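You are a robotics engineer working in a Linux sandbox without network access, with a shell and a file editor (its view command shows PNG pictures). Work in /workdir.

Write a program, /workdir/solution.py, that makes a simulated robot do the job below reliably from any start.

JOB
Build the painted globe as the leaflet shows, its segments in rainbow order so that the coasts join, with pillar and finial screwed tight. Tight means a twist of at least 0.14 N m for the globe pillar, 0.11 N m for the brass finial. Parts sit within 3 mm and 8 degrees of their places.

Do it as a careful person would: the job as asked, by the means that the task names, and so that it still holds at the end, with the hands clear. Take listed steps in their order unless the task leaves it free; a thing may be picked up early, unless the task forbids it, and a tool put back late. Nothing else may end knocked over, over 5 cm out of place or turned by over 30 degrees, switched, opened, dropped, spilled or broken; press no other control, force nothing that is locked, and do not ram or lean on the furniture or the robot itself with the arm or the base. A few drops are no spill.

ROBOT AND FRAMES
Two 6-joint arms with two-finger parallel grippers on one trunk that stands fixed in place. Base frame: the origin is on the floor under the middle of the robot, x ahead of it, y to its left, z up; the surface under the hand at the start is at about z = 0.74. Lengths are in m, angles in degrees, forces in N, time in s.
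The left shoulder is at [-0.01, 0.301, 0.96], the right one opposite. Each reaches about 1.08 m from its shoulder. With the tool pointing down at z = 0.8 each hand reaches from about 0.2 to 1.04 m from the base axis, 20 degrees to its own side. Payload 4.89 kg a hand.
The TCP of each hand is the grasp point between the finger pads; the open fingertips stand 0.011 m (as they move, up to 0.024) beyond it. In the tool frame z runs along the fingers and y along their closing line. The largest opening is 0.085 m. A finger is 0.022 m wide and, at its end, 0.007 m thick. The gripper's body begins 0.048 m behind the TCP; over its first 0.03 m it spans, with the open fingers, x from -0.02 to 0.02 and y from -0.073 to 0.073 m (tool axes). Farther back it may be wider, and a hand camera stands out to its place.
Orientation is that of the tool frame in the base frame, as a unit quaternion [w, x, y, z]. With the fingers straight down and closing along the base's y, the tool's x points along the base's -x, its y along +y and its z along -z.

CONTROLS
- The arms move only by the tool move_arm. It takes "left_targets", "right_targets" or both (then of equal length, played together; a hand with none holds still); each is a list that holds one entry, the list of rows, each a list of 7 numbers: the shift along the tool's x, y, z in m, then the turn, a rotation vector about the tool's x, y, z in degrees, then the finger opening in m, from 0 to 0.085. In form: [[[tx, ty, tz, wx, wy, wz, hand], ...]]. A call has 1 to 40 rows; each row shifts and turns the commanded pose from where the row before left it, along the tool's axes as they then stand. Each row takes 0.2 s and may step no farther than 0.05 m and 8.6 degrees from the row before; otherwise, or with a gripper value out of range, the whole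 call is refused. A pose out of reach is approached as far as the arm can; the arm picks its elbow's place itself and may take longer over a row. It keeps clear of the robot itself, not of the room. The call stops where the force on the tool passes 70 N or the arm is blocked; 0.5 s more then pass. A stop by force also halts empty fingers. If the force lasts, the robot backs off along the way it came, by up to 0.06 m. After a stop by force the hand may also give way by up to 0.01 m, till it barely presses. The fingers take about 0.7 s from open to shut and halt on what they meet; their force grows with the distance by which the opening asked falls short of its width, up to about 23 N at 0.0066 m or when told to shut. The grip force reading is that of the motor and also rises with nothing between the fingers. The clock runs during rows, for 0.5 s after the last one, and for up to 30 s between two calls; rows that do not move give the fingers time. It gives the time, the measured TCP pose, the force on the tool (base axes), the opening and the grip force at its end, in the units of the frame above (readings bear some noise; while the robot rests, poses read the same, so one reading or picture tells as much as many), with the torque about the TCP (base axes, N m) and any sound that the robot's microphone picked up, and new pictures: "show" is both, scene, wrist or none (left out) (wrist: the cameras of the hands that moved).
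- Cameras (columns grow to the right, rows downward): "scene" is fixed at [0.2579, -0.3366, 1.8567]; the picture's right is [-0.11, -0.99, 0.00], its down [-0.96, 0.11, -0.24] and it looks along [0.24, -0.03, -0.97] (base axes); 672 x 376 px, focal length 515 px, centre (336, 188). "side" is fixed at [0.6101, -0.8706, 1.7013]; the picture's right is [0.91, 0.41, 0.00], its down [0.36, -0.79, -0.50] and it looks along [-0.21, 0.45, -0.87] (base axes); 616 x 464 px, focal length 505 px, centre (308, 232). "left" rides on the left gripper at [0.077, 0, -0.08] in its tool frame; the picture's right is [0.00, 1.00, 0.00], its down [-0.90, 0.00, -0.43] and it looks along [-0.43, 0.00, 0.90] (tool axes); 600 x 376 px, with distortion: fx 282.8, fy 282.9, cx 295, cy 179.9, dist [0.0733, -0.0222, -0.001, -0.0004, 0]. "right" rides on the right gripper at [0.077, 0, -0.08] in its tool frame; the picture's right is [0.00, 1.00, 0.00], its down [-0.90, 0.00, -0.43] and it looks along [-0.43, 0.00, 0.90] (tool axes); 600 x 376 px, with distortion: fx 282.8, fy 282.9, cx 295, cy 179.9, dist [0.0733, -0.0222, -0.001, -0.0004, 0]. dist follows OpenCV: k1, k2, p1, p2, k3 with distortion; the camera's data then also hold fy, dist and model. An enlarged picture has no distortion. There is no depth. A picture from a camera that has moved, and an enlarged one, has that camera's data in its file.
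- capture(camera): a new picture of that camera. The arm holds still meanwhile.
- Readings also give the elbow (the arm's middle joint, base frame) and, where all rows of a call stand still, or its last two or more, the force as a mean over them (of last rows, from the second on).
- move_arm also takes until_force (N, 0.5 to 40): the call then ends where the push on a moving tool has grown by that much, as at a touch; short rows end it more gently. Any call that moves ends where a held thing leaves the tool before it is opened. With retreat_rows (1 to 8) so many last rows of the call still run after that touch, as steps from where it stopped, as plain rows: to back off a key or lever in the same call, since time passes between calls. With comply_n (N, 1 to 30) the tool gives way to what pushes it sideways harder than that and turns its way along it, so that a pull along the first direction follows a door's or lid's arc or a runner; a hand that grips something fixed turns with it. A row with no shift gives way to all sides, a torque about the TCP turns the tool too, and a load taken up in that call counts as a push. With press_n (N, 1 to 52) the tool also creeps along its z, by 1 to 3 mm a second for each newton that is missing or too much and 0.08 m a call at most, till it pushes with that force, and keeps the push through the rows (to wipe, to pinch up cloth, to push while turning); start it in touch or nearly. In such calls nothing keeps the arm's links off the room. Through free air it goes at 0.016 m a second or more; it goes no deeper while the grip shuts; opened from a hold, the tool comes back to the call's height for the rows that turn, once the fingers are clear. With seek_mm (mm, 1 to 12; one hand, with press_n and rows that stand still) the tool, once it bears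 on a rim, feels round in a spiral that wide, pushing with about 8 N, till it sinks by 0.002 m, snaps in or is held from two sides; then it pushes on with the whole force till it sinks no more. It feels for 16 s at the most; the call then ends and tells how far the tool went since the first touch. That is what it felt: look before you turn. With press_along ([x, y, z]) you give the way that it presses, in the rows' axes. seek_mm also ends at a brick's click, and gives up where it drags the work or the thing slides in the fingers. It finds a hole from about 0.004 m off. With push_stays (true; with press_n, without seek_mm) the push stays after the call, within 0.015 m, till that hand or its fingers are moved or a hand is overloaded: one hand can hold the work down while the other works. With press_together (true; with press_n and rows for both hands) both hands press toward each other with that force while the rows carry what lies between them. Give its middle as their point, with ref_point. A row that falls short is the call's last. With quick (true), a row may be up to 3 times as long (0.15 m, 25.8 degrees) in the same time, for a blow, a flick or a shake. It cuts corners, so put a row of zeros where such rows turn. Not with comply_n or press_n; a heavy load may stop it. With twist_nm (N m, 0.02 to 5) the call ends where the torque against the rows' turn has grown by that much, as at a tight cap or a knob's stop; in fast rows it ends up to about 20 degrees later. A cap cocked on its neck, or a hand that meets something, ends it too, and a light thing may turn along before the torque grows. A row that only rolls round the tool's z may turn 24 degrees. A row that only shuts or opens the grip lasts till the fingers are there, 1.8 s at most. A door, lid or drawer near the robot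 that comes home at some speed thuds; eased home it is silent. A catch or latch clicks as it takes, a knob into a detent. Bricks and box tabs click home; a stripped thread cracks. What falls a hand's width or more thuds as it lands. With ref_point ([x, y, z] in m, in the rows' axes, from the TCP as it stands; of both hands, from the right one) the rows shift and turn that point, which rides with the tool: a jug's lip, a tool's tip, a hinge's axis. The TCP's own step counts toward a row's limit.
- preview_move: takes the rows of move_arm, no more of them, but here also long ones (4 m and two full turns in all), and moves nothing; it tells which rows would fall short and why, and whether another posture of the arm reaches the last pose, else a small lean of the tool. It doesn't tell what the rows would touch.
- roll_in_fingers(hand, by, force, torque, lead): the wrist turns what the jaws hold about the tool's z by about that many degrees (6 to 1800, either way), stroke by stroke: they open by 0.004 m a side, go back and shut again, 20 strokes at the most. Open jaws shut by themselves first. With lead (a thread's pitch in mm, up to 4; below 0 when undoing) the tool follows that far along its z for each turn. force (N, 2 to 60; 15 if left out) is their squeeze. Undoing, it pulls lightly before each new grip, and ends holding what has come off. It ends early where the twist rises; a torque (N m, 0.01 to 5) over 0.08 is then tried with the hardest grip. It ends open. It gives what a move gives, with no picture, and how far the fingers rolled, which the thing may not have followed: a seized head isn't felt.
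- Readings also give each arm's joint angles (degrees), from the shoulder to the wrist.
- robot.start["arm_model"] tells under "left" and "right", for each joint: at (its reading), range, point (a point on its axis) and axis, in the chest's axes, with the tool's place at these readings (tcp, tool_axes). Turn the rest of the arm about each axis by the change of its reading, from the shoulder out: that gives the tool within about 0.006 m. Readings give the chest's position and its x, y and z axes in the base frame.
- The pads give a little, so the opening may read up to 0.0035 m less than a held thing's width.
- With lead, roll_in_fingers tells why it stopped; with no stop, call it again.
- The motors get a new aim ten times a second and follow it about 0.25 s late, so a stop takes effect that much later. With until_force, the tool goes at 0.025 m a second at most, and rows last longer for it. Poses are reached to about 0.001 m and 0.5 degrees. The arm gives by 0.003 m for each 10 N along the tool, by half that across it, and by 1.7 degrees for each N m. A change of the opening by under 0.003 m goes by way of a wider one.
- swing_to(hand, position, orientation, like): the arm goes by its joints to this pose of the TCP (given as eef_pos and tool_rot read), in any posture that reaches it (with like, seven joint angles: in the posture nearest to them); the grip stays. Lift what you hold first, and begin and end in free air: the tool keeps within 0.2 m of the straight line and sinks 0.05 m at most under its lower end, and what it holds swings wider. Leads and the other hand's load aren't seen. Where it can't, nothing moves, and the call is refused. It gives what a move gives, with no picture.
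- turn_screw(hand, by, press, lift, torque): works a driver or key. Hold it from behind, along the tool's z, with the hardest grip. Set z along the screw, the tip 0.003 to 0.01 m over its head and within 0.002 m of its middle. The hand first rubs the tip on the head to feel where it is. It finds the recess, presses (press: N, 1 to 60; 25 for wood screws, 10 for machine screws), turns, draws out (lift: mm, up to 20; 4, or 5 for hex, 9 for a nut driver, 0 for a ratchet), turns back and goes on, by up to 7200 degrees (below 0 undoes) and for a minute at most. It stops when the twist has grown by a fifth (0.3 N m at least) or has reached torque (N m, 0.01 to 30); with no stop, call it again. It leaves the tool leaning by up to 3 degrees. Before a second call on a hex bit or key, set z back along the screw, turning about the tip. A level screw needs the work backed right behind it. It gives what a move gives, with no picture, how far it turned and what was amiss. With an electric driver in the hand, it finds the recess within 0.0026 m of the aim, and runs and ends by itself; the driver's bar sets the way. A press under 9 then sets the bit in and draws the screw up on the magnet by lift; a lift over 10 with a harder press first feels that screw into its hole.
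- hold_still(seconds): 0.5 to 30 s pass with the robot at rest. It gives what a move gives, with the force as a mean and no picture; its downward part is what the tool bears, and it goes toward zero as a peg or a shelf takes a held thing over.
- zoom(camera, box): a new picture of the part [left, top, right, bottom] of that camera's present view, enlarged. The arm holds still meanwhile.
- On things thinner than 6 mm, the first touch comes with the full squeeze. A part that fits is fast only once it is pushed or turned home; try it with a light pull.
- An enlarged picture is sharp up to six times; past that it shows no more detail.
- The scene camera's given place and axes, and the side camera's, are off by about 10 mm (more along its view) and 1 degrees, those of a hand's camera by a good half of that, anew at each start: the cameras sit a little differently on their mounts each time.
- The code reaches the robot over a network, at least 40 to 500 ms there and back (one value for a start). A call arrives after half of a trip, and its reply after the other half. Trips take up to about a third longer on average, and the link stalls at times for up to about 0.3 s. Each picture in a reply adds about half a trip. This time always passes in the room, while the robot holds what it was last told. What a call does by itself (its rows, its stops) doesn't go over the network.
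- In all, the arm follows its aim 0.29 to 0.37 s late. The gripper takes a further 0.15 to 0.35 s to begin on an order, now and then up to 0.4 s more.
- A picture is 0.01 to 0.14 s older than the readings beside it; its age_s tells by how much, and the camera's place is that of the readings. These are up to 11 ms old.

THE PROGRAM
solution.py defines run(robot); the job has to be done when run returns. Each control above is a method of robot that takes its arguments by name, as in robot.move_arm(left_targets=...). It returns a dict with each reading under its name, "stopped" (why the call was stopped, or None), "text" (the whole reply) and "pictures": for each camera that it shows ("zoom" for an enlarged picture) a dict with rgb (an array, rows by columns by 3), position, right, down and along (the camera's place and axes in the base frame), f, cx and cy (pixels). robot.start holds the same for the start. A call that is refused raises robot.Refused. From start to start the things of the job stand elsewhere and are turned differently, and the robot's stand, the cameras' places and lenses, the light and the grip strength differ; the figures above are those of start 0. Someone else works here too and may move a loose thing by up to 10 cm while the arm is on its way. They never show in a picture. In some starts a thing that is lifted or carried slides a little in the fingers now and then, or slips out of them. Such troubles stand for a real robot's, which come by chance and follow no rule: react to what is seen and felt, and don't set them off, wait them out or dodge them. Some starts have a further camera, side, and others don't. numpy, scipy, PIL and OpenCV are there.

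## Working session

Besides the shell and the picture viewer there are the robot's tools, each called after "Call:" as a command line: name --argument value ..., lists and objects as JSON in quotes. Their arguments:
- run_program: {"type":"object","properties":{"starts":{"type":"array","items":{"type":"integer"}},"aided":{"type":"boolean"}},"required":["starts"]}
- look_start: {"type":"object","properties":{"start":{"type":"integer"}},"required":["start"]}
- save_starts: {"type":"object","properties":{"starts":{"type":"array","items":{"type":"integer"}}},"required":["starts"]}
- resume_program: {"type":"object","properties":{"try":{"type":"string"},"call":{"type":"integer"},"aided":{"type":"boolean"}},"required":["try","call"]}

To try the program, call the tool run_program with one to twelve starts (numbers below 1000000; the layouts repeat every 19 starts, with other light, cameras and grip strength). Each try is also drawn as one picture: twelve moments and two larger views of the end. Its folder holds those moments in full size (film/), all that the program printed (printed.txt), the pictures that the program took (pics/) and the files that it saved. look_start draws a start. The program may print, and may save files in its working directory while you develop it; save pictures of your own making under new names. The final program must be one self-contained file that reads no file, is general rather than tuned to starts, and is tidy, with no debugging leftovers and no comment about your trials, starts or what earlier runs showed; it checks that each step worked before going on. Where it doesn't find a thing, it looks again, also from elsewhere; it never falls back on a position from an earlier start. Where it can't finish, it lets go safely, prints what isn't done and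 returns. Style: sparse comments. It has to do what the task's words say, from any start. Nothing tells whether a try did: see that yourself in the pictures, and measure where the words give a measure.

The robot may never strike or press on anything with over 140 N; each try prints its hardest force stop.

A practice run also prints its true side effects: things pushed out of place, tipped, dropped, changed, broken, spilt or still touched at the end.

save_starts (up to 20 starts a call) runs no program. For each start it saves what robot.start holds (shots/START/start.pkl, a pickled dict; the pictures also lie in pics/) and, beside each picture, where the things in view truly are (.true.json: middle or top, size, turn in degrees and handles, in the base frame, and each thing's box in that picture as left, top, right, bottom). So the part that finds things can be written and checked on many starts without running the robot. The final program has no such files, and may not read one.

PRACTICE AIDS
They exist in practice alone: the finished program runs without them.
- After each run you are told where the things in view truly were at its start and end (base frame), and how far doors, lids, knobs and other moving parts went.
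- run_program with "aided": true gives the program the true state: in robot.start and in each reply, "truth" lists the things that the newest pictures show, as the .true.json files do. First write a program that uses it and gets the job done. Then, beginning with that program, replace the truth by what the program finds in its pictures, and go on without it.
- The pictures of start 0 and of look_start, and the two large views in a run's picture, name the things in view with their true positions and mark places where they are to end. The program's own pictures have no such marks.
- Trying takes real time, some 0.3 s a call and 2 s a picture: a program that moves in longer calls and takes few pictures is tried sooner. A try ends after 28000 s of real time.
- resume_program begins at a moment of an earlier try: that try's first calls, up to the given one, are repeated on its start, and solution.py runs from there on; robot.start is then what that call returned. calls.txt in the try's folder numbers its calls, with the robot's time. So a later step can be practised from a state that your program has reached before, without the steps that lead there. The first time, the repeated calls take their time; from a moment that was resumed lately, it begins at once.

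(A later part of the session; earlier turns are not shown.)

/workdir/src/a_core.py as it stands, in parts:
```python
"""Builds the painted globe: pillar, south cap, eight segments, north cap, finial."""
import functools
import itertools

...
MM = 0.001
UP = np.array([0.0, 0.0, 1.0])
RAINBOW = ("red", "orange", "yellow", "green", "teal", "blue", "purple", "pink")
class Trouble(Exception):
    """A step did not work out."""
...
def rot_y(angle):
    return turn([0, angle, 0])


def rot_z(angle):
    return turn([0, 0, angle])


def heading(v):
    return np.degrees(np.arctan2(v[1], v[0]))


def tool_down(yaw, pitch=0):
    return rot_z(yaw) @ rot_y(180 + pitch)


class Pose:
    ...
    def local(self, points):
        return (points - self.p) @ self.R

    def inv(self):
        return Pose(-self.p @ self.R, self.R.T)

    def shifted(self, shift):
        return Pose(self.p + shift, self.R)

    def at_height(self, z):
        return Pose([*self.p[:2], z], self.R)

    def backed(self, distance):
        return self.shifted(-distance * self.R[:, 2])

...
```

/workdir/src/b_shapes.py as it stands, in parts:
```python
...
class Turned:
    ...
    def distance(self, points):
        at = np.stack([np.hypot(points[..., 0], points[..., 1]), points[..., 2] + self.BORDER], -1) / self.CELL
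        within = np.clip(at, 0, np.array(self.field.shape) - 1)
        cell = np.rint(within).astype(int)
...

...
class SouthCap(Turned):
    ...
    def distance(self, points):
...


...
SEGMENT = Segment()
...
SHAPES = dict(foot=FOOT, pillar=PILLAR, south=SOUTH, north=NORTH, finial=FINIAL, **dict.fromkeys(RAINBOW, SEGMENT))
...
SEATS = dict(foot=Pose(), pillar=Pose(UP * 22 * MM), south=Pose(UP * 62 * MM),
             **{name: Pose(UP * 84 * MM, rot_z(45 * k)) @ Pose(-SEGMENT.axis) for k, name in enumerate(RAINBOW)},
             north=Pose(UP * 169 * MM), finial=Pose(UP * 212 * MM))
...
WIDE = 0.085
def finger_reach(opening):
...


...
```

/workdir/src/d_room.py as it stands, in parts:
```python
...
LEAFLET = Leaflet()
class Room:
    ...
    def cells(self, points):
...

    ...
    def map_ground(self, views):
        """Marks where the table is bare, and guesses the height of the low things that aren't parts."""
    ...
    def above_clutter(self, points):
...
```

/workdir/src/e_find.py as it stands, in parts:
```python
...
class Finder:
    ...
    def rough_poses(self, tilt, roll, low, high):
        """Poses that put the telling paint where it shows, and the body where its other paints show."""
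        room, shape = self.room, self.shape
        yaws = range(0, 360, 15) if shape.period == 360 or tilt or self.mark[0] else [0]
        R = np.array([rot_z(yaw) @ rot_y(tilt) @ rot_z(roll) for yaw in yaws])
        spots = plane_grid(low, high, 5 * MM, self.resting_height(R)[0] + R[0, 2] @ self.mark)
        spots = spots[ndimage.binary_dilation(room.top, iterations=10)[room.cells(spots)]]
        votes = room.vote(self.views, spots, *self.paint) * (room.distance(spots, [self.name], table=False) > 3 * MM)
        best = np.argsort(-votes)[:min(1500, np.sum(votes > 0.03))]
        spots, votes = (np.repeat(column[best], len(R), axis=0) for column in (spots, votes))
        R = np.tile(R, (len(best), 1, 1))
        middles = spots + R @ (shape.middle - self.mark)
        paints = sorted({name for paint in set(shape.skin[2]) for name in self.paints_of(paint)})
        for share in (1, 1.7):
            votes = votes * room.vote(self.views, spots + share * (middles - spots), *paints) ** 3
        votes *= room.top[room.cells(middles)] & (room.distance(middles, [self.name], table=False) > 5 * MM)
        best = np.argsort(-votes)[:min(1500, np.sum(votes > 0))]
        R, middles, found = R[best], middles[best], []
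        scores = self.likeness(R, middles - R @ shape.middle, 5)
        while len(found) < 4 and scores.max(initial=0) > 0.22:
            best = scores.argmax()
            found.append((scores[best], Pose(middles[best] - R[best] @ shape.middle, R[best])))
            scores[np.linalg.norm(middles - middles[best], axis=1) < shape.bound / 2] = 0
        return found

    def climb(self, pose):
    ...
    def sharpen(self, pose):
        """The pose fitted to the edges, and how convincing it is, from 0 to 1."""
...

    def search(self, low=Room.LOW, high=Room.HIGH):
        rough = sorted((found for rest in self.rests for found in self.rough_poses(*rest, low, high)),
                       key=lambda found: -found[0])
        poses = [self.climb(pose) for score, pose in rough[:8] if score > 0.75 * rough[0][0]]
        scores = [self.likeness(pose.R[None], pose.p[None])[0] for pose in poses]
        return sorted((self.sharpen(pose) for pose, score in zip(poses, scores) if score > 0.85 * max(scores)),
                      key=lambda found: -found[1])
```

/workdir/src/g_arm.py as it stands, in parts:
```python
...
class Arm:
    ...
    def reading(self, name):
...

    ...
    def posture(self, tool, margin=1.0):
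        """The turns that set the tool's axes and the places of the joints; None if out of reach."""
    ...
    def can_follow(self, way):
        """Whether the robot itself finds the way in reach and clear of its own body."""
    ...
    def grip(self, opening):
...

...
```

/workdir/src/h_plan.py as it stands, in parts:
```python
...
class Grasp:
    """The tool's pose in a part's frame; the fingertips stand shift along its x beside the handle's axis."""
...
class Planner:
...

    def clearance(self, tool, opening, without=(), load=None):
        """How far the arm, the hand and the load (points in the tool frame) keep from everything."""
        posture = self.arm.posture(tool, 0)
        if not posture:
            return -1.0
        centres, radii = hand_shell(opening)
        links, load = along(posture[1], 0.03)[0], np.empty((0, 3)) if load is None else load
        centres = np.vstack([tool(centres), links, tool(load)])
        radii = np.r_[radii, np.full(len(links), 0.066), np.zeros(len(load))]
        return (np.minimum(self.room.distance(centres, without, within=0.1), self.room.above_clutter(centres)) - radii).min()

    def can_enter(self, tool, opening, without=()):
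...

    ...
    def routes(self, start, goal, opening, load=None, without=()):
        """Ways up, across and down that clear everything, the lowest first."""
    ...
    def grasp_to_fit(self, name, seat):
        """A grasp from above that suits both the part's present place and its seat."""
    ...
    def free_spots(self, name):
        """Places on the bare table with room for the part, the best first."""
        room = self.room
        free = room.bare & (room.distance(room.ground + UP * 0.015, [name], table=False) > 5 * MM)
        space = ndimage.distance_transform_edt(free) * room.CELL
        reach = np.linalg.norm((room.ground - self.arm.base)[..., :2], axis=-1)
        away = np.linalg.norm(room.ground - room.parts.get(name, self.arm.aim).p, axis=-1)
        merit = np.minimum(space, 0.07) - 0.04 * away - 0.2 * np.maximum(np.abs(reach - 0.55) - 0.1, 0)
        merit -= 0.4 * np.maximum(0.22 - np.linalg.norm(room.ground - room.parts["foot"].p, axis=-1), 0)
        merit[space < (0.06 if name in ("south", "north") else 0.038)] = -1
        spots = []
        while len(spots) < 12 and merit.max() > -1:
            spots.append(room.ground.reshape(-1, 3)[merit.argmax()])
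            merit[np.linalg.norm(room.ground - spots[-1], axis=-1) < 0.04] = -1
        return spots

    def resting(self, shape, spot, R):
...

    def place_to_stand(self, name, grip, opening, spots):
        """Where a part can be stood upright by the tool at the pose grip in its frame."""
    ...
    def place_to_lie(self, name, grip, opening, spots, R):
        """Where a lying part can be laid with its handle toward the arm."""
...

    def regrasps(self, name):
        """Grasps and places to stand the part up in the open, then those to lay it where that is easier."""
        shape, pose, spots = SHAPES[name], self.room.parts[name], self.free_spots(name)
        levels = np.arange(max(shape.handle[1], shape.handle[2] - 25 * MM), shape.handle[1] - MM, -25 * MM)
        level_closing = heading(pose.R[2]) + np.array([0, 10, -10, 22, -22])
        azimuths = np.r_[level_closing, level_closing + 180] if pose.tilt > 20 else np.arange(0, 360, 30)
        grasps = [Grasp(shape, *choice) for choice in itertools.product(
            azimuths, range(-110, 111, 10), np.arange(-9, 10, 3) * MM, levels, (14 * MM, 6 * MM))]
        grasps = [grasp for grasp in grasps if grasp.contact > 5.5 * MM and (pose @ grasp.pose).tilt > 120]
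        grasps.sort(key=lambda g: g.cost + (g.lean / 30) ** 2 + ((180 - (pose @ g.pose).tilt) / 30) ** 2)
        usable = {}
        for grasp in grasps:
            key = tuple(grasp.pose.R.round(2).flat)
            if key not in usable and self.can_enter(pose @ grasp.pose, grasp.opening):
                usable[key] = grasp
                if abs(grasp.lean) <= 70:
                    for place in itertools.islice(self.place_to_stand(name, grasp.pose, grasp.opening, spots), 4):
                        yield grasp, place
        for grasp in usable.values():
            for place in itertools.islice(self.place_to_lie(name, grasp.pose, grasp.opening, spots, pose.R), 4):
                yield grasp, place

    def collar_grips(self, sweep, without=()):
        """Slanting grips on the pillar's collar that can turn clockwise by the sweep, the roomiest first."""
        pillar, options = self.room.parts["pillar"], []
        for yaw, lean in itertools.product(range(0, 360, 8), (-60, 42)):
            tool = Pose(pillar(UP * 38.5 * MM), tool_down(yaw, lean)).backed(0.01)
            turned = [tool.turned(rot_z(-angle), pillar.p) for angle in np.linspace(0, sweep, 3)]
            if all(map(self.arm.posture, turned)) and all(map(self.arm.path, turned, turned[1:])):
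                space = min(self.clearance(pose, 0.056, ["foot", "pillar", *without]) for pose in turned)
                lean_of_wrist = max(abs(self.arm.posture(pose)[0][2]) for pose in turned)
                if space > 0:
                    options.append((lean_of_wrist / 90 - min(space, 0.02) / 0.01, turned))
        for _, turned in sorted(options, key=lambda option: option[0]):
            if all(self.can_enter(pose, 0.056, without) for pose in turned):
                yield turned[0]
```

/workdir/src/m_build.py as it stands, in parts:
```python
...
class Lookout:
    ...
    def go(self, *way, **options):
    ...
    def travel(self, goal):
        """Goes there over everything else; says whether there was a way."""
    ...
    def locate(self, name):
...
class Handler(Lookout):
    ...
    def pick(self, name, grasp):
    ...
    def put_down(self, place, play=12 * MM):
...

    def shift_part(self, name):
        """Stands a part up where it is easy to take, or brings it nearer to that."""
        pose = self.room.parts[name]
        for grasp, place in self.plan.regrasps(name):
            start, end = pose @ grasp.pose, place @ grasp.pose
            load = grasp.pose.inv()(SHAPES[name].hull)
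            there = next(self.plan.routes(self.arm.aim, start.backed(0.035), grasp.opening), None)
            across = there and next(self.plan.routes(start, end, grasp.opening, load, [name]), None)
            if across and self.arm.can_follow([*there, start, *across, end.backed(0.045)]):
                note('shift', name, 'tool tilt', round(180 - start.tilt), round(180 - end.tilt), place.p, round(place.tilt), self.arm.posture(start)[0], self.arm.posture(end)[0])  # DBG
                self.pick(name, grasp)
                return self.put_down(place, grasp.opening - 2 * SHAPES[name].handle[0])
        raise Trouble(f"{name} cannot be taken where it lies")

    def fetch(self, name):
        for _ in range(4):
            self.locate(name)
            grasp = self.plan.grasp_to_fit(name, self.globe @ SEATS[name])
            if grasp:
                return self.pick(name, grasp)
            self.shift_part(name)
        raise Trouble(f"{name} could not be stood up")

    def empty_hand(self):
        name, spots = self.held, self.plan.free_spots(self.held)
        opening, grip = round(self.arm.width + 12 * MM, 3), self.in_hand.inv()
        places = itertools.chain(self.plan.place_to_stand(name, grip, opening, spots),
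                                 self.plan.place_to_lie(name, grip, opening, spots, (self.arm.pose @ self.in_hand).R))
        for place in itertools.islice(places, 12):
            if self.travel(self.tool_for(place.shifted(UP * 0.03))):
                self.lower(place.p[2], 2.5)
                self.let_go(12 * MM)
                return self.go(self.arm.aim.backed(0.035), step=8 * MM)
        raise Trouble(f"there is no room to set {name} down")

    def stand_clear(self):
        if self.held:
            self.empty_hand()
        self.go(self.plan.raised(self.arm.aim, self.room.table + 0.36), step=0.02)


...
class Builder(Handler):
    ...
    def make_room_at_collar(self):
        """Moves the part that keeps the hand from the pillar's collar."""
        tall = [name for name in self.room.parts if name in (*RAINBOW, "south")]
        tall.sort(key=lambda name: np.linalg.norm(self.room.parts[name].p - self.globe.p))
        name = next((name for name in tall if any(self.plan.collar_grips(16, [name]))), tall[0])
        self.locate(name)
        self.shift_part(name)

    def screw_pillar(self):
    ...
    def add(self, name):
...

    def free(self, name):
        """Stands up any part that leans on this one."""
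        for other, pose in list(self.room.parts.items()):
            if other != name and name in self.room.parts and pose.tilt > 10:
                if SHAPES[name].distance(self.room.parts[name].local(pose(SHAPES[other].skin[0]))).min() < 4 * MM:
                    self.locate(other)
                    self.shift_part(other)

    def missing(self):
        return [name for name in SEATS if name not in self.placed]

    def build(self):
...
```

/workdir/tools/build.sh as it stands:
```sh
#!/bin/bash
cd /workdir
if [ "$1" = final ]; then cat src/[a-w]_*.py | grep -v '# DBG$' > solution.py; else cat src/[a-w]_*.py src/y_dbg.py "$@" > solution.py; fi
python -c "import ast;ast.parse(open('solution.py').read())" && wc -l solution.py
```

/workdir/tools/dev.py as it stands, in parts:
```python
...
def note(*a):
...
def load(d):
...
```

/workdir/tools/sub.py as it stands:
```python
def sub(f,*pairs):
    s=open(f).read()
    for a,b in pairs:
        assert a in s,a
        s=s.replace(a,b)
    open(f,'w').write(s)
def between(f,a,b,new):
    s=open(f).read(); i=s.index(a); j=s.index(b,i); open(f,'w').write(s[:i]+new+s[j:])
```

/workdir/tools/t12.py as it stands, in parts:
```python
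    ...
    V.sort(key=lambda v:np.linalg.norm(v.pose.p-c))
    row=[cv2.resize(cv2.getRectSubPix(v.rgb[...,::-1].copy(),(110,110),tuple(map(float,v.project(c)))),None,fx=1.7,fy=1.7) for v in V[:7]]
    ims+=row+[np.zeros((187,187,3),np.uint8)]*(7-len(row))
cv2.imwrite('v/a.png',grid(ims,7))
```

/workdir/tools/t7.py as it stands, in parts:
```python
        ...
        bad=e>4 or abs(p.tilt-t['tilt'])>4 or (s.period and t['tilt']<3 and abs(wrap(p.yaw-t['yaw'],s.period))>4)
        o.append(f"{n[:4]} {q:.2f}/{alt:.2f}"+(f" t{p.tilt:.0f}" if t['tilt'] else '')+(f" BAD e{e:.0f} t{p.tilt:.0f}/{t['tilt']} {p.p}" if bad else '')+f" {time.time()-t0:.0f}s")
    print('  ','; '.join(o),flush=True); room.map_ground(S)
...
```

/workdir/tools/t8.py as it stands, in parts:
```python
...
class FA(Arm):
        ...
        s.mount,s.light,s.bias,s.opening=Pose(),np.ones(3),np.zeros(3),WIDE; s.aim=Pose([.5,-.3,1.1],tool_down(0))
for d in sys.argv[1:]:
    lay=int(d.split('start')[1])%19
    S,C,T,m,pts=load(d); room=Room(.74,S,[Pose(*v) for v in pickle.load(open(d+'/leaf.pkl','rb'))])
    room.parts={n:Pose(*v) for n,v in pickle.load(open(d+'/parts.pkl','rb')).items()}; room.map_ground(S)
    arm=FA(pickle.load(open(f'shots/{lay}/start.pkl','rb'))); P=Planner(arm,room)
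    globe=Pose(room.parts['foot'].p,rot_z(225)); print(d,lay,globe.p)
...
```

```bash
cd /workdir && export OMP_NUM_THREADS=1 OPENBLAS_NUM_THREADS=1 && python - <<'E'
exec(open('tools/sub.py').read())
s=open('src/e_find.py').read(); i=s.index('        poses = [self.climb(pose)')
open('src/e_find.py','w').write(s[:i]+'''        found = []
        for score, pose in rough[:12]:
            worthwhile = 0.8 * max([score for _, score in found], default=0.25)
            if score > worthwhile:
                found.append(self.sharpen(self.climb(pose)))
        return sorted(found, key=lambda candidate: -candidate[1])


''')
sub('src/e_find.py',("< shape.bound / 2] = 0","< max(shape.bound / 2, 0.025)] = 0"),("key=lambda found: -found[0])","key=lambda candidate: -candidate[0])"),("sorted((found for rest in self.rests for found in self.rough_poses(*rest, low, high))","sorted((candidate for rest in self.rests for candidate in self.rough_poses(*rest, low, high))"))
E
(python tools/t7.py runs/013_start{43,46,57,41,45,50} > /tmp/o1.txt; cp v/a.png v/b.png) & sleep 1; python tools/t7.py runs/013_start{47,48,39,42,54,55} > /tmp/o2.txt; wait; cat /tmp/o1.txt /tmp/o2.txt | tr ';' '\n' | grep -E 'BAD|NONE|fini' | tr '\n' ';'; echo; (python tools/t8.py runs/013_start{43,46,57,41,45,50} > /tmp/o1.txt) & python tools/t8.py runs/013_start{47,48,39,42,54,55} > /tmp/o2.txt; wait; cat /tmp/o1.txt /tmp/o2.txt
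```

```text
 fini 0.44/0.31 1s; fini 0.51/0.20 1s; fini 0.60/0.43 1s; fini 0.47/0.40 1s; fini 0.65/0.47 1s; fini 0.42/0.31 1s; fini 0.52/0.40 1s; fini 0.46/0.34 1s; fini 0.50/0.40 1s; fini 0.68/0.48 1s; fini 0.54/0.52 BAD e9 t128/0 [ 0.54 -0.17  0.76] 1s; fini 0.51/0.33 1s;
runs/013_start43 5 [ 0.5  -0.35  0.74]
   pillar 3 0.1s 0.1s open 0.022 route True collar 1 5 0.7s
   red 3 0.1s 0.0s REGRASP tilt 92 lean 60 contact 0.0095 tool 32 place [0.42 0.02 0.74] 0 0.2s
   teal 3 0.1s 0.0s REGRASP tilt 83 lean -60 contact 0.0095 tool 25 place [ 0.63 -0.52  0.74] 0 0.2s
   purple 3 0.1s 0.0s REGRASP tilt 92 lean -60 contact 0.0095 tool 38 place [0.55 0.01 0.74] 0 0.2s
runs/013_start46 8 [ 0.5  -0.35  0.74]
   pillar 3 0.1s 0.1s open 0.022 route True collar 2 4 0.7s
   orange 3 0.1s 0.0s REGRASP tilt 93 lean -60 contact 0.0095 tool 33 place [ 0.63 -0.7   0.74] 0 0.2s
   yellow 3 0.1s 0.0s REGRASP tilt 92 lean -60 contact 0.0095 tool 34 place [ 0.63 -0.49  0.74] 0 0.2s
runs/013_start57 0 [ 0.54 -0.27  0.74]
   pillar 3 0.1s 0.1s open 0.022 route True collar 11 15 0.8s
   red 3 0.0s 0.0s REGRASP tilt 93 lean 110 contact 0.007 tool 19 place [0.51 0.1  0.78] 93 0.3s
   green 3 0.0s 0.0s REGRASP tilt 91 lean -70 contact 0.006500000000000001 tool 21 place [0.47 0.05 0.74] 0 0.3s
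runs/013_start41 3 [ 0.59 -0.36  0.74]
   pillar 3 0.1s 0.1s open 0.022 route True collar 1 5 0.6s
   yellow 3 0.1s 0.0s REGRASP tilt 83 NONE 0.5s
runs/013_start45 7 [ 0.56 -0.25  0.74]
   pillar 3 0.1s 0.1s open 0.022 route True collar 3 7 0.6s
   purple 3 0.1s 0.0s REGRASP tilt 90 NONE 0.9s
runs/013_start50 12 [ 0.55 -0.35  0.74]
   pillar 3 0.1s 0.1s open 0.022 route True collar 0 3 0.6s
   green 3 0.1s 0.0s REGRASP tilt 90 lean -70 contact 0.0095 tool 20 place [0.64 0.02 0.74] 0 0.2s
runs/013_start47 9 [ 0.58 -0.29  0.74]
   pillar 3 0.1s 0.1s open 0.022 route True collar 5 9 0.7s
   red 3 0.1s 0.0s REGRASP tilt 89 lean 70 contact 0.006500000000000001 tool 19 place [0.45 0.12 0.74] 0 0.3s
   purple 3 0.1s 0.0s REGRASP tilt 80 lean 30 contact 0.0095 tool 50 place [ 0.41 -0.1   0.74] 0 0.2s
runs/013_start48 10 [ 0.5  -0.25  0.74]
   pillar 3 0.1s 0.1s open 0.022 route True collar 1 6 0.7s
   green 3 0.1s 0.0s REGRASP tilt 58 lean -30 contact 0.0095 tool 29 place [ 0.63 -0.1   0.74] 0 0.2s
   blue 3 0.1s 0.0s REGRASP tilt 92 lean -60 contact 0.0095 tool 38 place [0.4  0.11 0.74] 0 0.2s
   purple 3 0.0s 0.0s REGRASP tilt 89 lean 80 contact 0.01 tool 9 place [0.61 0.14 0.75] 89 0.4s
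runs/013_start39 1 [ 0.5  -0.24  0.74]
   pillar 3 0.1s 0.1s open 0.022 route True collar 1 3 0.6s
   purple 3 0.0s 0.0s REGRASP tilt 91 lean -80 contact 0.01 tool 25 place [0.51 0.12 0.78] 91 0.3s
runs/013_start42 4 [ 0.5  -0.25  0.74]
   pillar 3 0.1s 0.1s open 0.022 route True collar 8 14 0.7s
   red 3 0.1s 0.0s REGRASP tilt 83 lean -50 contact 0.009000000000000001 tool 33 place [0.48 0.1  0.74] 0 0.2s
   yellow 3 0.0s 0.0s REGRASP tilt 0 lean 0 contact 0.011 tool 0 place [ 0.68 -0.38  0.74] 0 0.2s
runs/013_start54 16 [ 0.59 -0.43  0.74]
   pillar 3 0.1s 0.1s open 0.022 route True collar 4 7 0.6s
   yellow 3 0.1s 0.0s REGRASP tilt 84 lean 50 contact 0.009000000000000001 tool 34 place [ 0.62 -0.67  0.74] 0 0.2s
   green 3 0.1s 0.0s REGRASP tilt 66 lean 20 contact 0.01 tool 48 place [ 0.66 -0.16  0.74] 0 0.2s
   finial 3 0.1s 0.0s REGRASP tilt 128 lean 110 contact 0.009000000000000001 tool 18 place [ 0.54 -0.16  0.76] 128 0.3s
runs/013_start55 17 [ 0.5  -0.4   0.74]
   pillar 3 0.1s 0.1s open 0.022 route True collar 5 9 0.7s
   orange 3 0.1s 0.0s REGRASP tilt 92 lean 110 contact 0.007 tool 21 place [ 0.74 -0.76  0.78] 92 0.5s
```

```bash
cd /workdir && export OMP_NUM_THREADS=1 OPENBLAS_NUM_THREADS=1 && sed -i 's/(110,110)/(220,220)/; s/fx=1.7,fy=1.7/fx=1.45,fy=1.45/; s/V\[:7\]/V[:4]/; s/187,187/319,319/; s/(7-len/(4-len/; s/grid(ims,7)/grid(ims,4)/' tools/t12.py && python tools/t12.py 41:yellow 45:purple 55:orange; python - <<'E'
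import pickle,numpy as np
np.set_printoptions(precision=3,suppress=True)
for s,n in ((41,'yellow'),(45,'purple'),(55,'orange')): print(pickle.load(open(f'runs/013_start{s}/parts.pkl','rb'))[n])
E
```

```text
41:yellow [ 0.46 -0.66  0.77] 83 top [ 0.34 -0.77] [0.99 0.5 ]
6
45:purple [ 0.55 -0.13  0.76] 90 top [ 0.29 -0.72] [0.99 0.5 ]
12
55:orange [ 0.64 -0.56  0.77] 92 top [ 0.3  -0.88] [0.99 0.42]
9
(array([ 0.414, -0.628,  0.776]), array([[ 0.057,  0.553,  0.831],
       [-0.137,  0.829, -0.543],
       [-0.989, -0.083,  0.123]]))
(array([ 0.519, -0.096,  0.751]), array([[ 0.776, -0.322,  0.542],
       [ 0.504, -0.2  , -0.84 ],
       [ 0.379,  0.926,  0.007]]))
(array([ 0.596, -0.591,  0.781]), array([[-0.086, -0.517,  0.852],
       [ 0.08 ,  0.848,  0.523],
       [-0.993,  0.113, -0.032]]))
```

View /workdir/v/a.png

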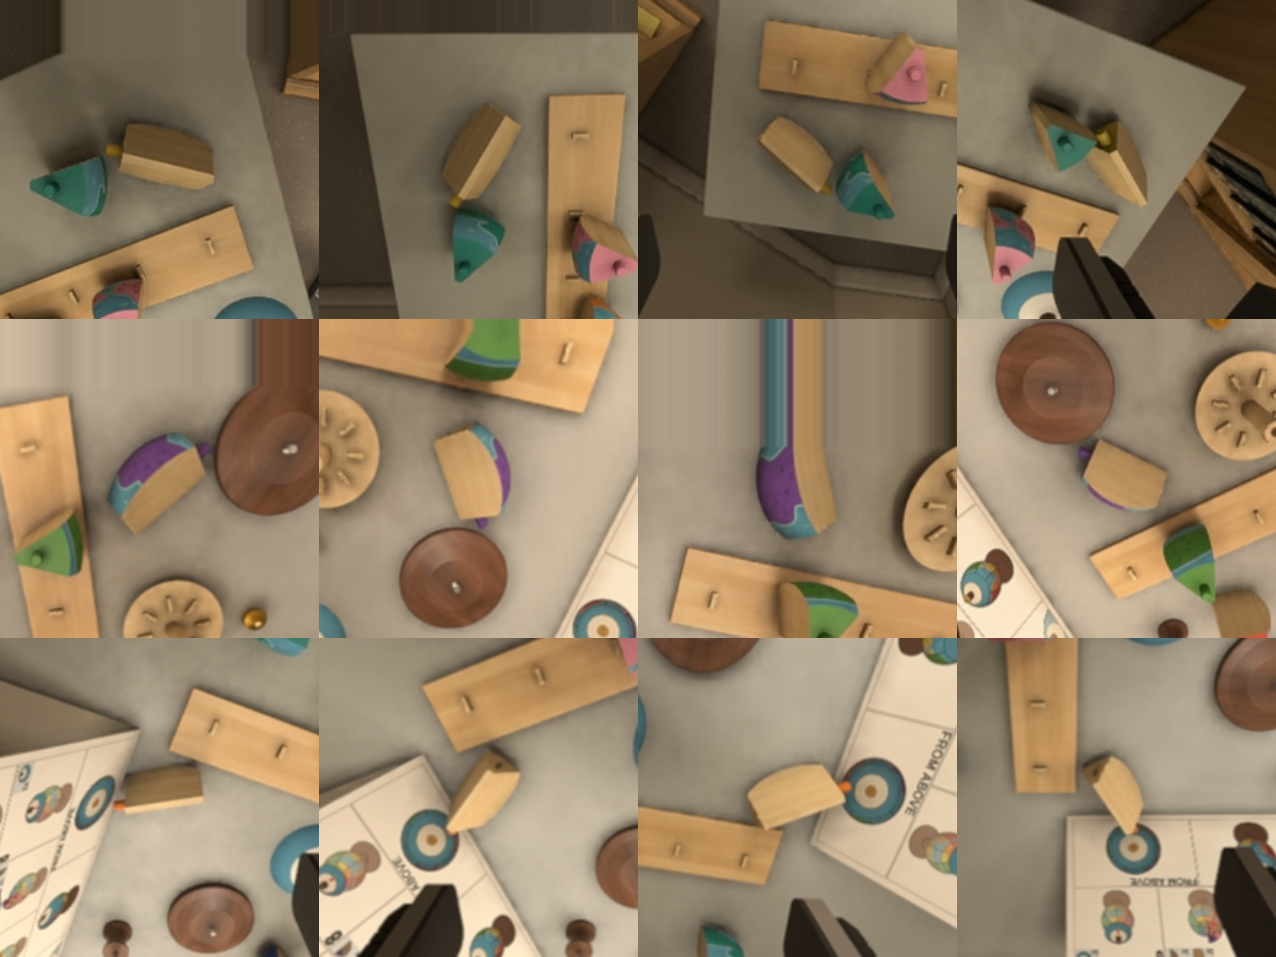

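```bash
cd /workdir && export OMP_NUM_THREADS=1 OPENBLAS_NUM_THREADS=1 && python - <<'E'
exec(open('tools/sub.py').read())
sub('src/a_core.py',("import functools\n","import copy\nimport functools\n"))
sub('src/h_plan.py',("""    def clearance(self, tool,""",'''    def supposing(self, name, pose=None):
        """A planner for the same room with this part elsewhere, or gone."""
        room = copy.copy(self.room)
        room.parts = {other: place for other, place in {**room.parts, name: pose}.items() if place}
        return Planner(self.arm, room)

    def clearance(self, tool,'''),
("""        merit -= 0.4 * np.maximum(0.22 - np.linalg.norm(room.ground - room.parts["foot"].p, axis=-1), 0)
""","""        for other, pose in room.parts.items():
            if other == "foot" or other != name and pose.tilt > 10:
                gap = np.linalg.norm(room.ground - pose(UP * SHAPES[other].height), axis=-1)
                merit -= 0.4 * np.maximum((0.22 if other == "foot" else 0.16) - gap, 0)
"""))
between('src/h_plan.py','    def regrasps(','    def collar_grips','''    def slanting_grasps(self, name):
        """The grasps on a part's handle that the hand can get to, the surest first."""
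        shape, pose = SHAPES[name], self.room.parts[name]
        levels = np.arange(max(shape.handle[1], shape.handle[2] - 25 * MM), shape.handle[1] - MM, -25 * MM)
        level_closing = heading(pose.R[2]) + np.array([0, 10, -10, 22, -22])
        azimuths = np.r_[level_closing, level_closing + 180] if pose.tilt > 20 else np.arange(0, 360, 30)
        grasps = [Grasp(shape, azimuth, lean, *rest)
                  for azimuth, lean in itertools.product(azimuths, range(-120, 121, 10))
                  if Pose(R=pose.R @ tool_down(azimuth, lean)).tilt > 120
                  for rest in itertools.product(np.arange(-9, 10, 3) * MM, levels, (14 * MM, 6 * MM))]
        grasps.sort(key=lambda g: g.cost + (g.lean / 30) ** 2 + ((180 - (pose @ g.pose).tilt) / 30) ** 2)
        served = set()
        for grasp in grasps:
            axes = tuple(grasp.pose.R.round(2).flat)
            if grasp.contact > 5.5 * MM and axes not in served and self.can_enter(pose @ grasp.pose, grasp.opening):
                served.add(axes)
                yield grasp

    def stand_ups(self, name):
        spots = self.free_spots(name)
        for grasp in self.slanting_grasps(name):
            if abs(grasp.lean) <= 70:
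                for place in itertools.islice(self.place_to_stand(name, grasp.pose, grasp.opening, spots), 4):
                    yield grasp, place

    def regrasps(self, name):
        """Grasps and places to stand the part up in the open, then those to lay it where that can be done."""
        yield from self.stand_ups(name)
        spots, R = self.free_spots(name), self.room.parts[name].R
        for grasp in itertools.islice(self.slanting_grasps(name), 6):
            for place in itertools.islice(self.place_to_lie(name, grasp.pose, grasp.opening, spots, R), 6):
                if any(self.supposing(name, place).stand_ups(name)):
                    yield grasp, place

''')
between('src/m_build.py','    def shift_part(','    def empty_hand','''    def shift_part(self, name):
        """Stands a part up where it is easy to take, or brings it nearer to that; says whether there was a way."""
        pose = self.room.parts[name]
        for grasp, place in self.plan.regrasps(name):
            start, end = pose @ grasp.pose, place @ grasp.pose
            load = grasp.pose.inv()(SHAPES[name].hull)
            there = next(self.plan.routes(self.arm.aim, start.backed(0.035), grasp.opening), None)
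            across = there and next(self.plan.routes(start, end, grasp.opening, load, [name]), None)
            if across and self.arm.can_follow([*there, start, *across, end.backed(0.045)]):
                note('shift', name, 'tool tilt', round(180 - start.tilt), round(180 - end.tilt), place.p, round(place.tilt), self.arm.posture(start)[0], self.arm.posture(end)[0])  # DBG
                self.pick(name, grasp)
                self.put_down(place, grasp.opening - 2 * SHAPES[name].handle[0])
                return True
        return False

    def neighbours(self, point, within):
        """The loose parts near a point, the nearest first."""
        gaps = {name: SHAPES[name].distance(pose.local(point)) for name, pose in self.room.parts.items()
                if name not in (self.started, *self.placed)}
        return sorted((name for name in gaps if gaps[name] < within), key=gaps.get)

    def unblock(self, name):
        """Moves a part that keeps the hand from this one."""
        others = self.neighbours(self.room.parts[name](UP * SHAPES[name].height), 0.15)
        for other in others:
            if other != name and any(self.plan.supposing(other).regrasps(name)):
                self.locate(other)
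                if self.shift_part(other):
                    return True
        return False

    def fetch(self, name):
        for _ in range(5):
            self.locate(name)
            grasp = self.plan.grasp_to_fit(name, self.globe @ SEATS[name])
            if grasp:
                return self.pick(name, grasp)
            if not (self.shift_part(name) or self.unblock(name)):
                raise Trouble(f"{name} cannot be taken where it lies")
        raise Trouble(f"{name} could not be stood up")

''')
between('src/m_build.py','    def free(','    def missing','''    def free(self, name):
        """Stands up any part that leans on this one, or lies where the globe will be in the way."""
        for other, pose in list(self.room.parts.items()):
            if other != name and name in self.room.parts and pose.tilt > 10:
                leans = SHAPES[name].distance(self.room.parts[name].local(pose(SHAPES[other].hull))).min() < 4 * MM
                handle = pose(UP * SHAPES[other].height)
                if leans or name == "pillar" and np.linalg.norm(handle - self.globe.p) < 0.17:
                    self.locate(other)
                    self.shift_part(other)

''')
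sub('src/m_build.py',("""        tall = [name for name in self.room.parts if name in (*RAINBOW, "south")]
        tall.sort(key=lambda name: np.linalg.norm(self.room.parts[name].p - self.globe.p))
        name = next((name for name in tall if any(self.plan.collar_grips(16, [name]))), tall[0])
        self.locate(name)
        self.shift_part(name)
""","""        tall = [name for name in self.neighbours(self.globe.p, 0.3) if SHAPES[name].height > 0.05]
        for name in sorted(tall, key=lambda other: not any(self.plan.supposing(other).collar_grips(16))):
            self.locate(name)
            if self.shift_part(name):
                return
        raise Trouble("there is no room for the hand at the pillar's collar")
"""))
sub('src/h_plan.py',("def collar_grips(self, sweep, without=()):","def collar_grips(self, sweep):"),('["foot", "pillar", *without]','["foot", "pillar"]'),("self.can_enter(pose, 0.056, without)","self.can_enter(pose, 0.056)"))
E
cat > tools/t13.py <<'E'
exec(open('tools/t8.py').read().split('for d in sys')[0])
rng=np.random.default_rng(int(sys.argv[1])); out=[]
for d in sys.argv[3:]:
    lay=int(d.split('start')[1])%19
    S,C,T,m,pts=load(d); room=Room(.74,S,[Pose(*v) for v in pickle.load(open(d+'/leaf.pkl','rb'))])
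    P0={n:Pose(*v) for n,v in pickle.load(open(d+'/parts.pkl','rb')).items()}; room.parts=dict(P0); room.map_ground(S)
    arm=FA(pickle.load(open(f'shots/{lay}/start.pkl','rb'))); P=Planner(arm,room); globe=Pose(P0['foot'].p,rot_z(225)); names=list(SEATS)
    for k in range(int(sys.argv[2])):
        n=RAINBOW[rng.integers(8)]; room.parts={o:(globe@SEATS[o] if names.index(o)<names.index(n) else P0[o]) for o in names if o!=n}
        while 1:
            u=0 if rng.random()<.5 else rng.random(); c=P0[n].p+u*(globe.p-P0[n].p)+rng.normal(size=3)*.06
            R=rot_z(rng.uniform(0,360))@rot_y(90)@rot_z(rng.choice([0,0,112.5,-112.5])); p=P.resting(SEGMENT,c,R); b=p(SEGMENT.hull)
            if room.above_clutter(b).min()<0: p=p.shifted(UP*.01)
            if room.top[room.cells(b)].all() and room.distance(b,table=False).min()>0 and room.above_clutter(b).min()>-.002: break
        room.parts[n]=p; t0=time.time(); r=next(P.regrasps(n),None)
        res='stand' if r and r[1].tilt<5 else 'lay' if r else 'none'
        if not r:
            h=p(UP*.1)
            if any(any(P.supposing(o).regrasps(n)) for o in names[names.index(n)+1:] if SHAPES[o].distance(room.parts[o].local(h))<.15): res='unblock'
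            elif hasattr(P,'drags') and any(P.drags(n)): res='drag'
            else: print(lay,n,'knob',h,'axis',round(heading(p.R[:,2])),'back' if p.R[2,0]<-.9 else 'flank','leaf',round(min(LEAFLET.distance(l.local(h)) for l in room.leaflets)*1000),'globe',round(np.linalg.norm((h-globe.p)[:2])*1000),'clut',room.clutter[room.cells(h)],'grasps',len(list(P.slanting_grasps(n))),f'{time.time()-t0:.0f}s',flush=True)
        out.append(res)
import collections; print(collections.Counter(out))
E
time (python tools/t13.py 1 15 runs/013_start{43,46,57,41,45,50} > /tmp/o1.txt & python tools/t13.py 2 15 runs/013_start{47,48,39,42,54,55} > /tmp/o2.txt; wait); cat /tmp/o1.txt /tmp/o2.txt
```

```text
5 pink knob [ 0.51 -0.41  0.78] axis 139 back leaf 215 globe 61 clut 0.0 grasps 0 7s
8 green knob [ 0.43 -0.32  0.75] axis -16 flank leaf 254 globe 70 clut 0.0 grasps 0 7s
8 purple knob [ 0.75 -0.14  0.78] axis -46 back leaf 8 globe 332 clut 0.0 grasps 0 2s
8 green knob [ 0.46 -0.3   0.75] axis -104 flank leaf 237 globe 64 clut 0.0 grasps 0 8s
0 teal knob [ 0.56 -0.35  0.75] axis 125 flank leaf 149 globe 83 clut 0.0 grasps 0 5s
0 yellow knob [ 0.31 -0.29  0.75] axis -144 flank leaf 347 globe 230 clut 0.0 grasps 0 2s
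0 teal knob [ 0.53 -0.36  0.75] axis 77 flank leaf 171 globe 87 clut 0.0 grasps 0 6s
12 orange knob [ 0.44 -0.71  0.75] axis 92 flank leaf 377 globe 379 clut 0.0 grasps 0 1s
Counter({'stand': 66, 'lay': 16, 'none': 8})
9 pink knob [ 0.55 -0.34  0.78] axis 88 back leaf 169 globe 61 clut 0.0 grasps 0 7s
16 pink knob [ 0.52 -0.4   0.78] axis -70 back leaf 265 globe 72 clut 0.0 grasps 0 5s
17 blue knob [ 0.43 -0.44  0.75] axis -23 flank leaf 226 globe 82 clut 0.0 grasps 0 4s
Counter({'stand': 70, 'lay': 15, 'none': 3, 'unblock': 2})
real	1m16.485s
user	2m8.797s
sys	0m0.871s
```

```bash
cd /workdir && grep -h -B6 "left the tool" runs/0*/log.txt | grep -E 'locate|left the tool' | sed 's/stopped in//; s/(right hand).*measured//' | cut -c1-110; grep -h "in hand" runs/022*/log.txt | awk -F'[][]' '{split($4,a," "); split($6,b," "); if (a[3]>2.5||a[3]<-2.5||b[2]>3||b[2]<-3||b[3]>3||b[3]<-3) print}' | cut -c1-120
```

```text
[483 950s] locate teal 3 0.76 [ 639.78 -585.69  739.95] 0.3
[490 965s] STOP  row 2   [ 0.6 -0.1  0.9] [ 0.64 -0.59  0.87]
Looking again:  row 2  one
[347 727s] locate orange 3 0.83 [ 548.08 -467.13  739.13] 0.2
[355 744s] STOP  row 9   [0.3 0.2 0.2] [ 0.55 -0.47  0.97]
[684 1380s] locate blue 3 0.81 [461.32  50.15 739.47] 0.2
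[693 1403s] STOP  row 9   [0.  1.5 0.3] [0.47 0.05 0.97]
[907 1833s] locate north 3 0.91 [ 439.26 -460.13  739.15] 0.1
[914 1851s] STOP  row 1   [-0.3  0.  -0.1] [ 0.44 -0.46  0.81]
[274 580s] in hand south [ 0.29 -0.26  0.19] [-0.13 -0.52  7.5 ] 0.91 (0, 0)
[768 1552s] in hand blue [ 0.13 -0.22 -0.11] [-1.75 -3.15 -1.87] 0.97 (0, 0)
[262 458s] in hand orange [ 0.33  0.07 -1.69] [0.05 3.54 0.66] 0.96 (0, 0)
[352 610s] in hand green [-0.36  0.24  1.63] [-0.01  4.92 -0.27] 0.97 (0, 0)
[474 805s] in hand purple [ 1.25  0.51 -1.09] [ 0.41 -3.08 -2.74] 0.93 (0, 0)
[619 1041s] in hand finial [-4.05  0.24  4.37] [ 0.07 -1.34  0.73] 0.81 (0, 0)
```

```bash
cd /workdir && export OMP_NUM_THREADS=1 OPENBLAS_NUM_THREADS=1 && python - <<'E'
exec(open('tools/sub.py').read())
sub('src/h_plan.py',("    def collar_grips(",'''    def can_slide(self, name, tool, opening, shift):
        room, body = self.room, self.room.parts[name](SHAPES[name].hull)
        bodies = body + np.linspace(0, 1, 9)[:, None, None] * shift
        gaps = np.minimum(room.distance(bodies, [name], table=False), room.above_clutter(bodies) + 4 * MM).min(axis=1)
        return (gaps.min() > min(gaps[0], 2 * MM) - MM and room.top[room.cells(bodies[-1])].all()
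                and all(self.can_enter(tool.shifted(share * shift), opening, [name]) for share in (1, 0.7, 0.35)))

    def drags(self, name):
        """Pinches across a lying segment's body, each with its width and a shift that frees the knob."""
        pose = self.room.parts[name]
        frame = Pose(pose(SEGMENT.middle), rot_z(heading(pose.R[:, 2]))).at_height(pose(SEGMENT.hull)[:, 2].min())
        body = frame.local(pose(SEGMENT.creases[0]))
        for lean, station in itertools.product((0, -20, 20, -35, 35, -50), (-0.005, -0.02, 0.01, -0.035)):
            across = body[np.abs(body[:, 0] - station) < 0.014, 1]
            width = np.ptp(across)
            opening = round(min(width + 0.018, WIDE), 3)
            tip = [station, across.min() + width / 2, Grasp.GAP + 11 * MM * abs(np.sin(np.radians(lean)))]
            for side in (1, -1):
                tool = (frame @ Pose(tip, tool_down(90 - 90 * side, side * lean))).backed(finger_reach(width))
                if not self.can_enter(tool, opening):
                    continue
                for length, angle in itertools.product((0.06, 0.09, 0.035), (180, 150, 210, 120, 240, 90, 270, 45, 315, 0)):
                    shift = length * frame.R @ rot_z(angle)[:, 0]
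                    if (self.can_slide(name, tool, opening, shift)
                            and any(self.supposing(name, pose.shifted(shift)).regrasps(name))):
                        yield tool, width, opening, shift
                        break

    def collar_grips('''))
sub('src/m_build.py',("    def fetch(self, name):",'''    def drag(self, name):
        """Slides a lying segment out of a corner; says whether there was a way."""
        arm, pose = self.arm, self.room.parts[name]
        for tool, width, opening, shift in self.plan.drags(name) if name in RAINBOW and pose.tilt > 60 else ():
            arm.opening = opening
            if not self.travel(tool.backed(0.06)):
                continue
            note('drag', name, round(180 - tool.tilt), width, shift)  # DBG
            if not self.go(tool, step=5 * MM, until_force=7):
                arm.grip(width - 5 * MM)
                note('  pinch', arm.width, arm.reading('finger_force'))  # DBG
                self.go(tool.shifted(shift), step=5 * MM, until_force=8)
                self.room.parts[name] = pose.shifted(arm.aim.p - tool.p)
                arm.grip(opening)
            self.go(arm.aim.backed(0.06), step=0.01)
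            return True
        return False

    def fetch(self, name):'''),("self.shift_part(name) or self.unblock(name))","self.shift_part(name) or self.unblock(name) or self.drag(name))"))
E
time (python tools/t13.py 1 15 runs/013_start{43,46,57,41,45,50} > /tmp/o1.txt & python tools/t13.py 2 15 runs/013_start{47,48,39,42,54,55} > /tmp/o2.txt; wait); cat /tmp/o1.txt /tmp/o2.txt; tools/build.sh
```

```text
8 purple knob [ 0.75 -0.14  0.78] axis -46 back leaf 8 globe 332 clut 0.0 grasps 0 2s
Counter({'stand': 66, 'lay': 16, 'drag': 7, 'none': 1})
Counter({'stand': 70, 'lay': 15, 'drag': 3, 'unblock': 2})
1806 solution.py
real	1m19.343s
user	2m13.525s
sys	0m0.904s
```

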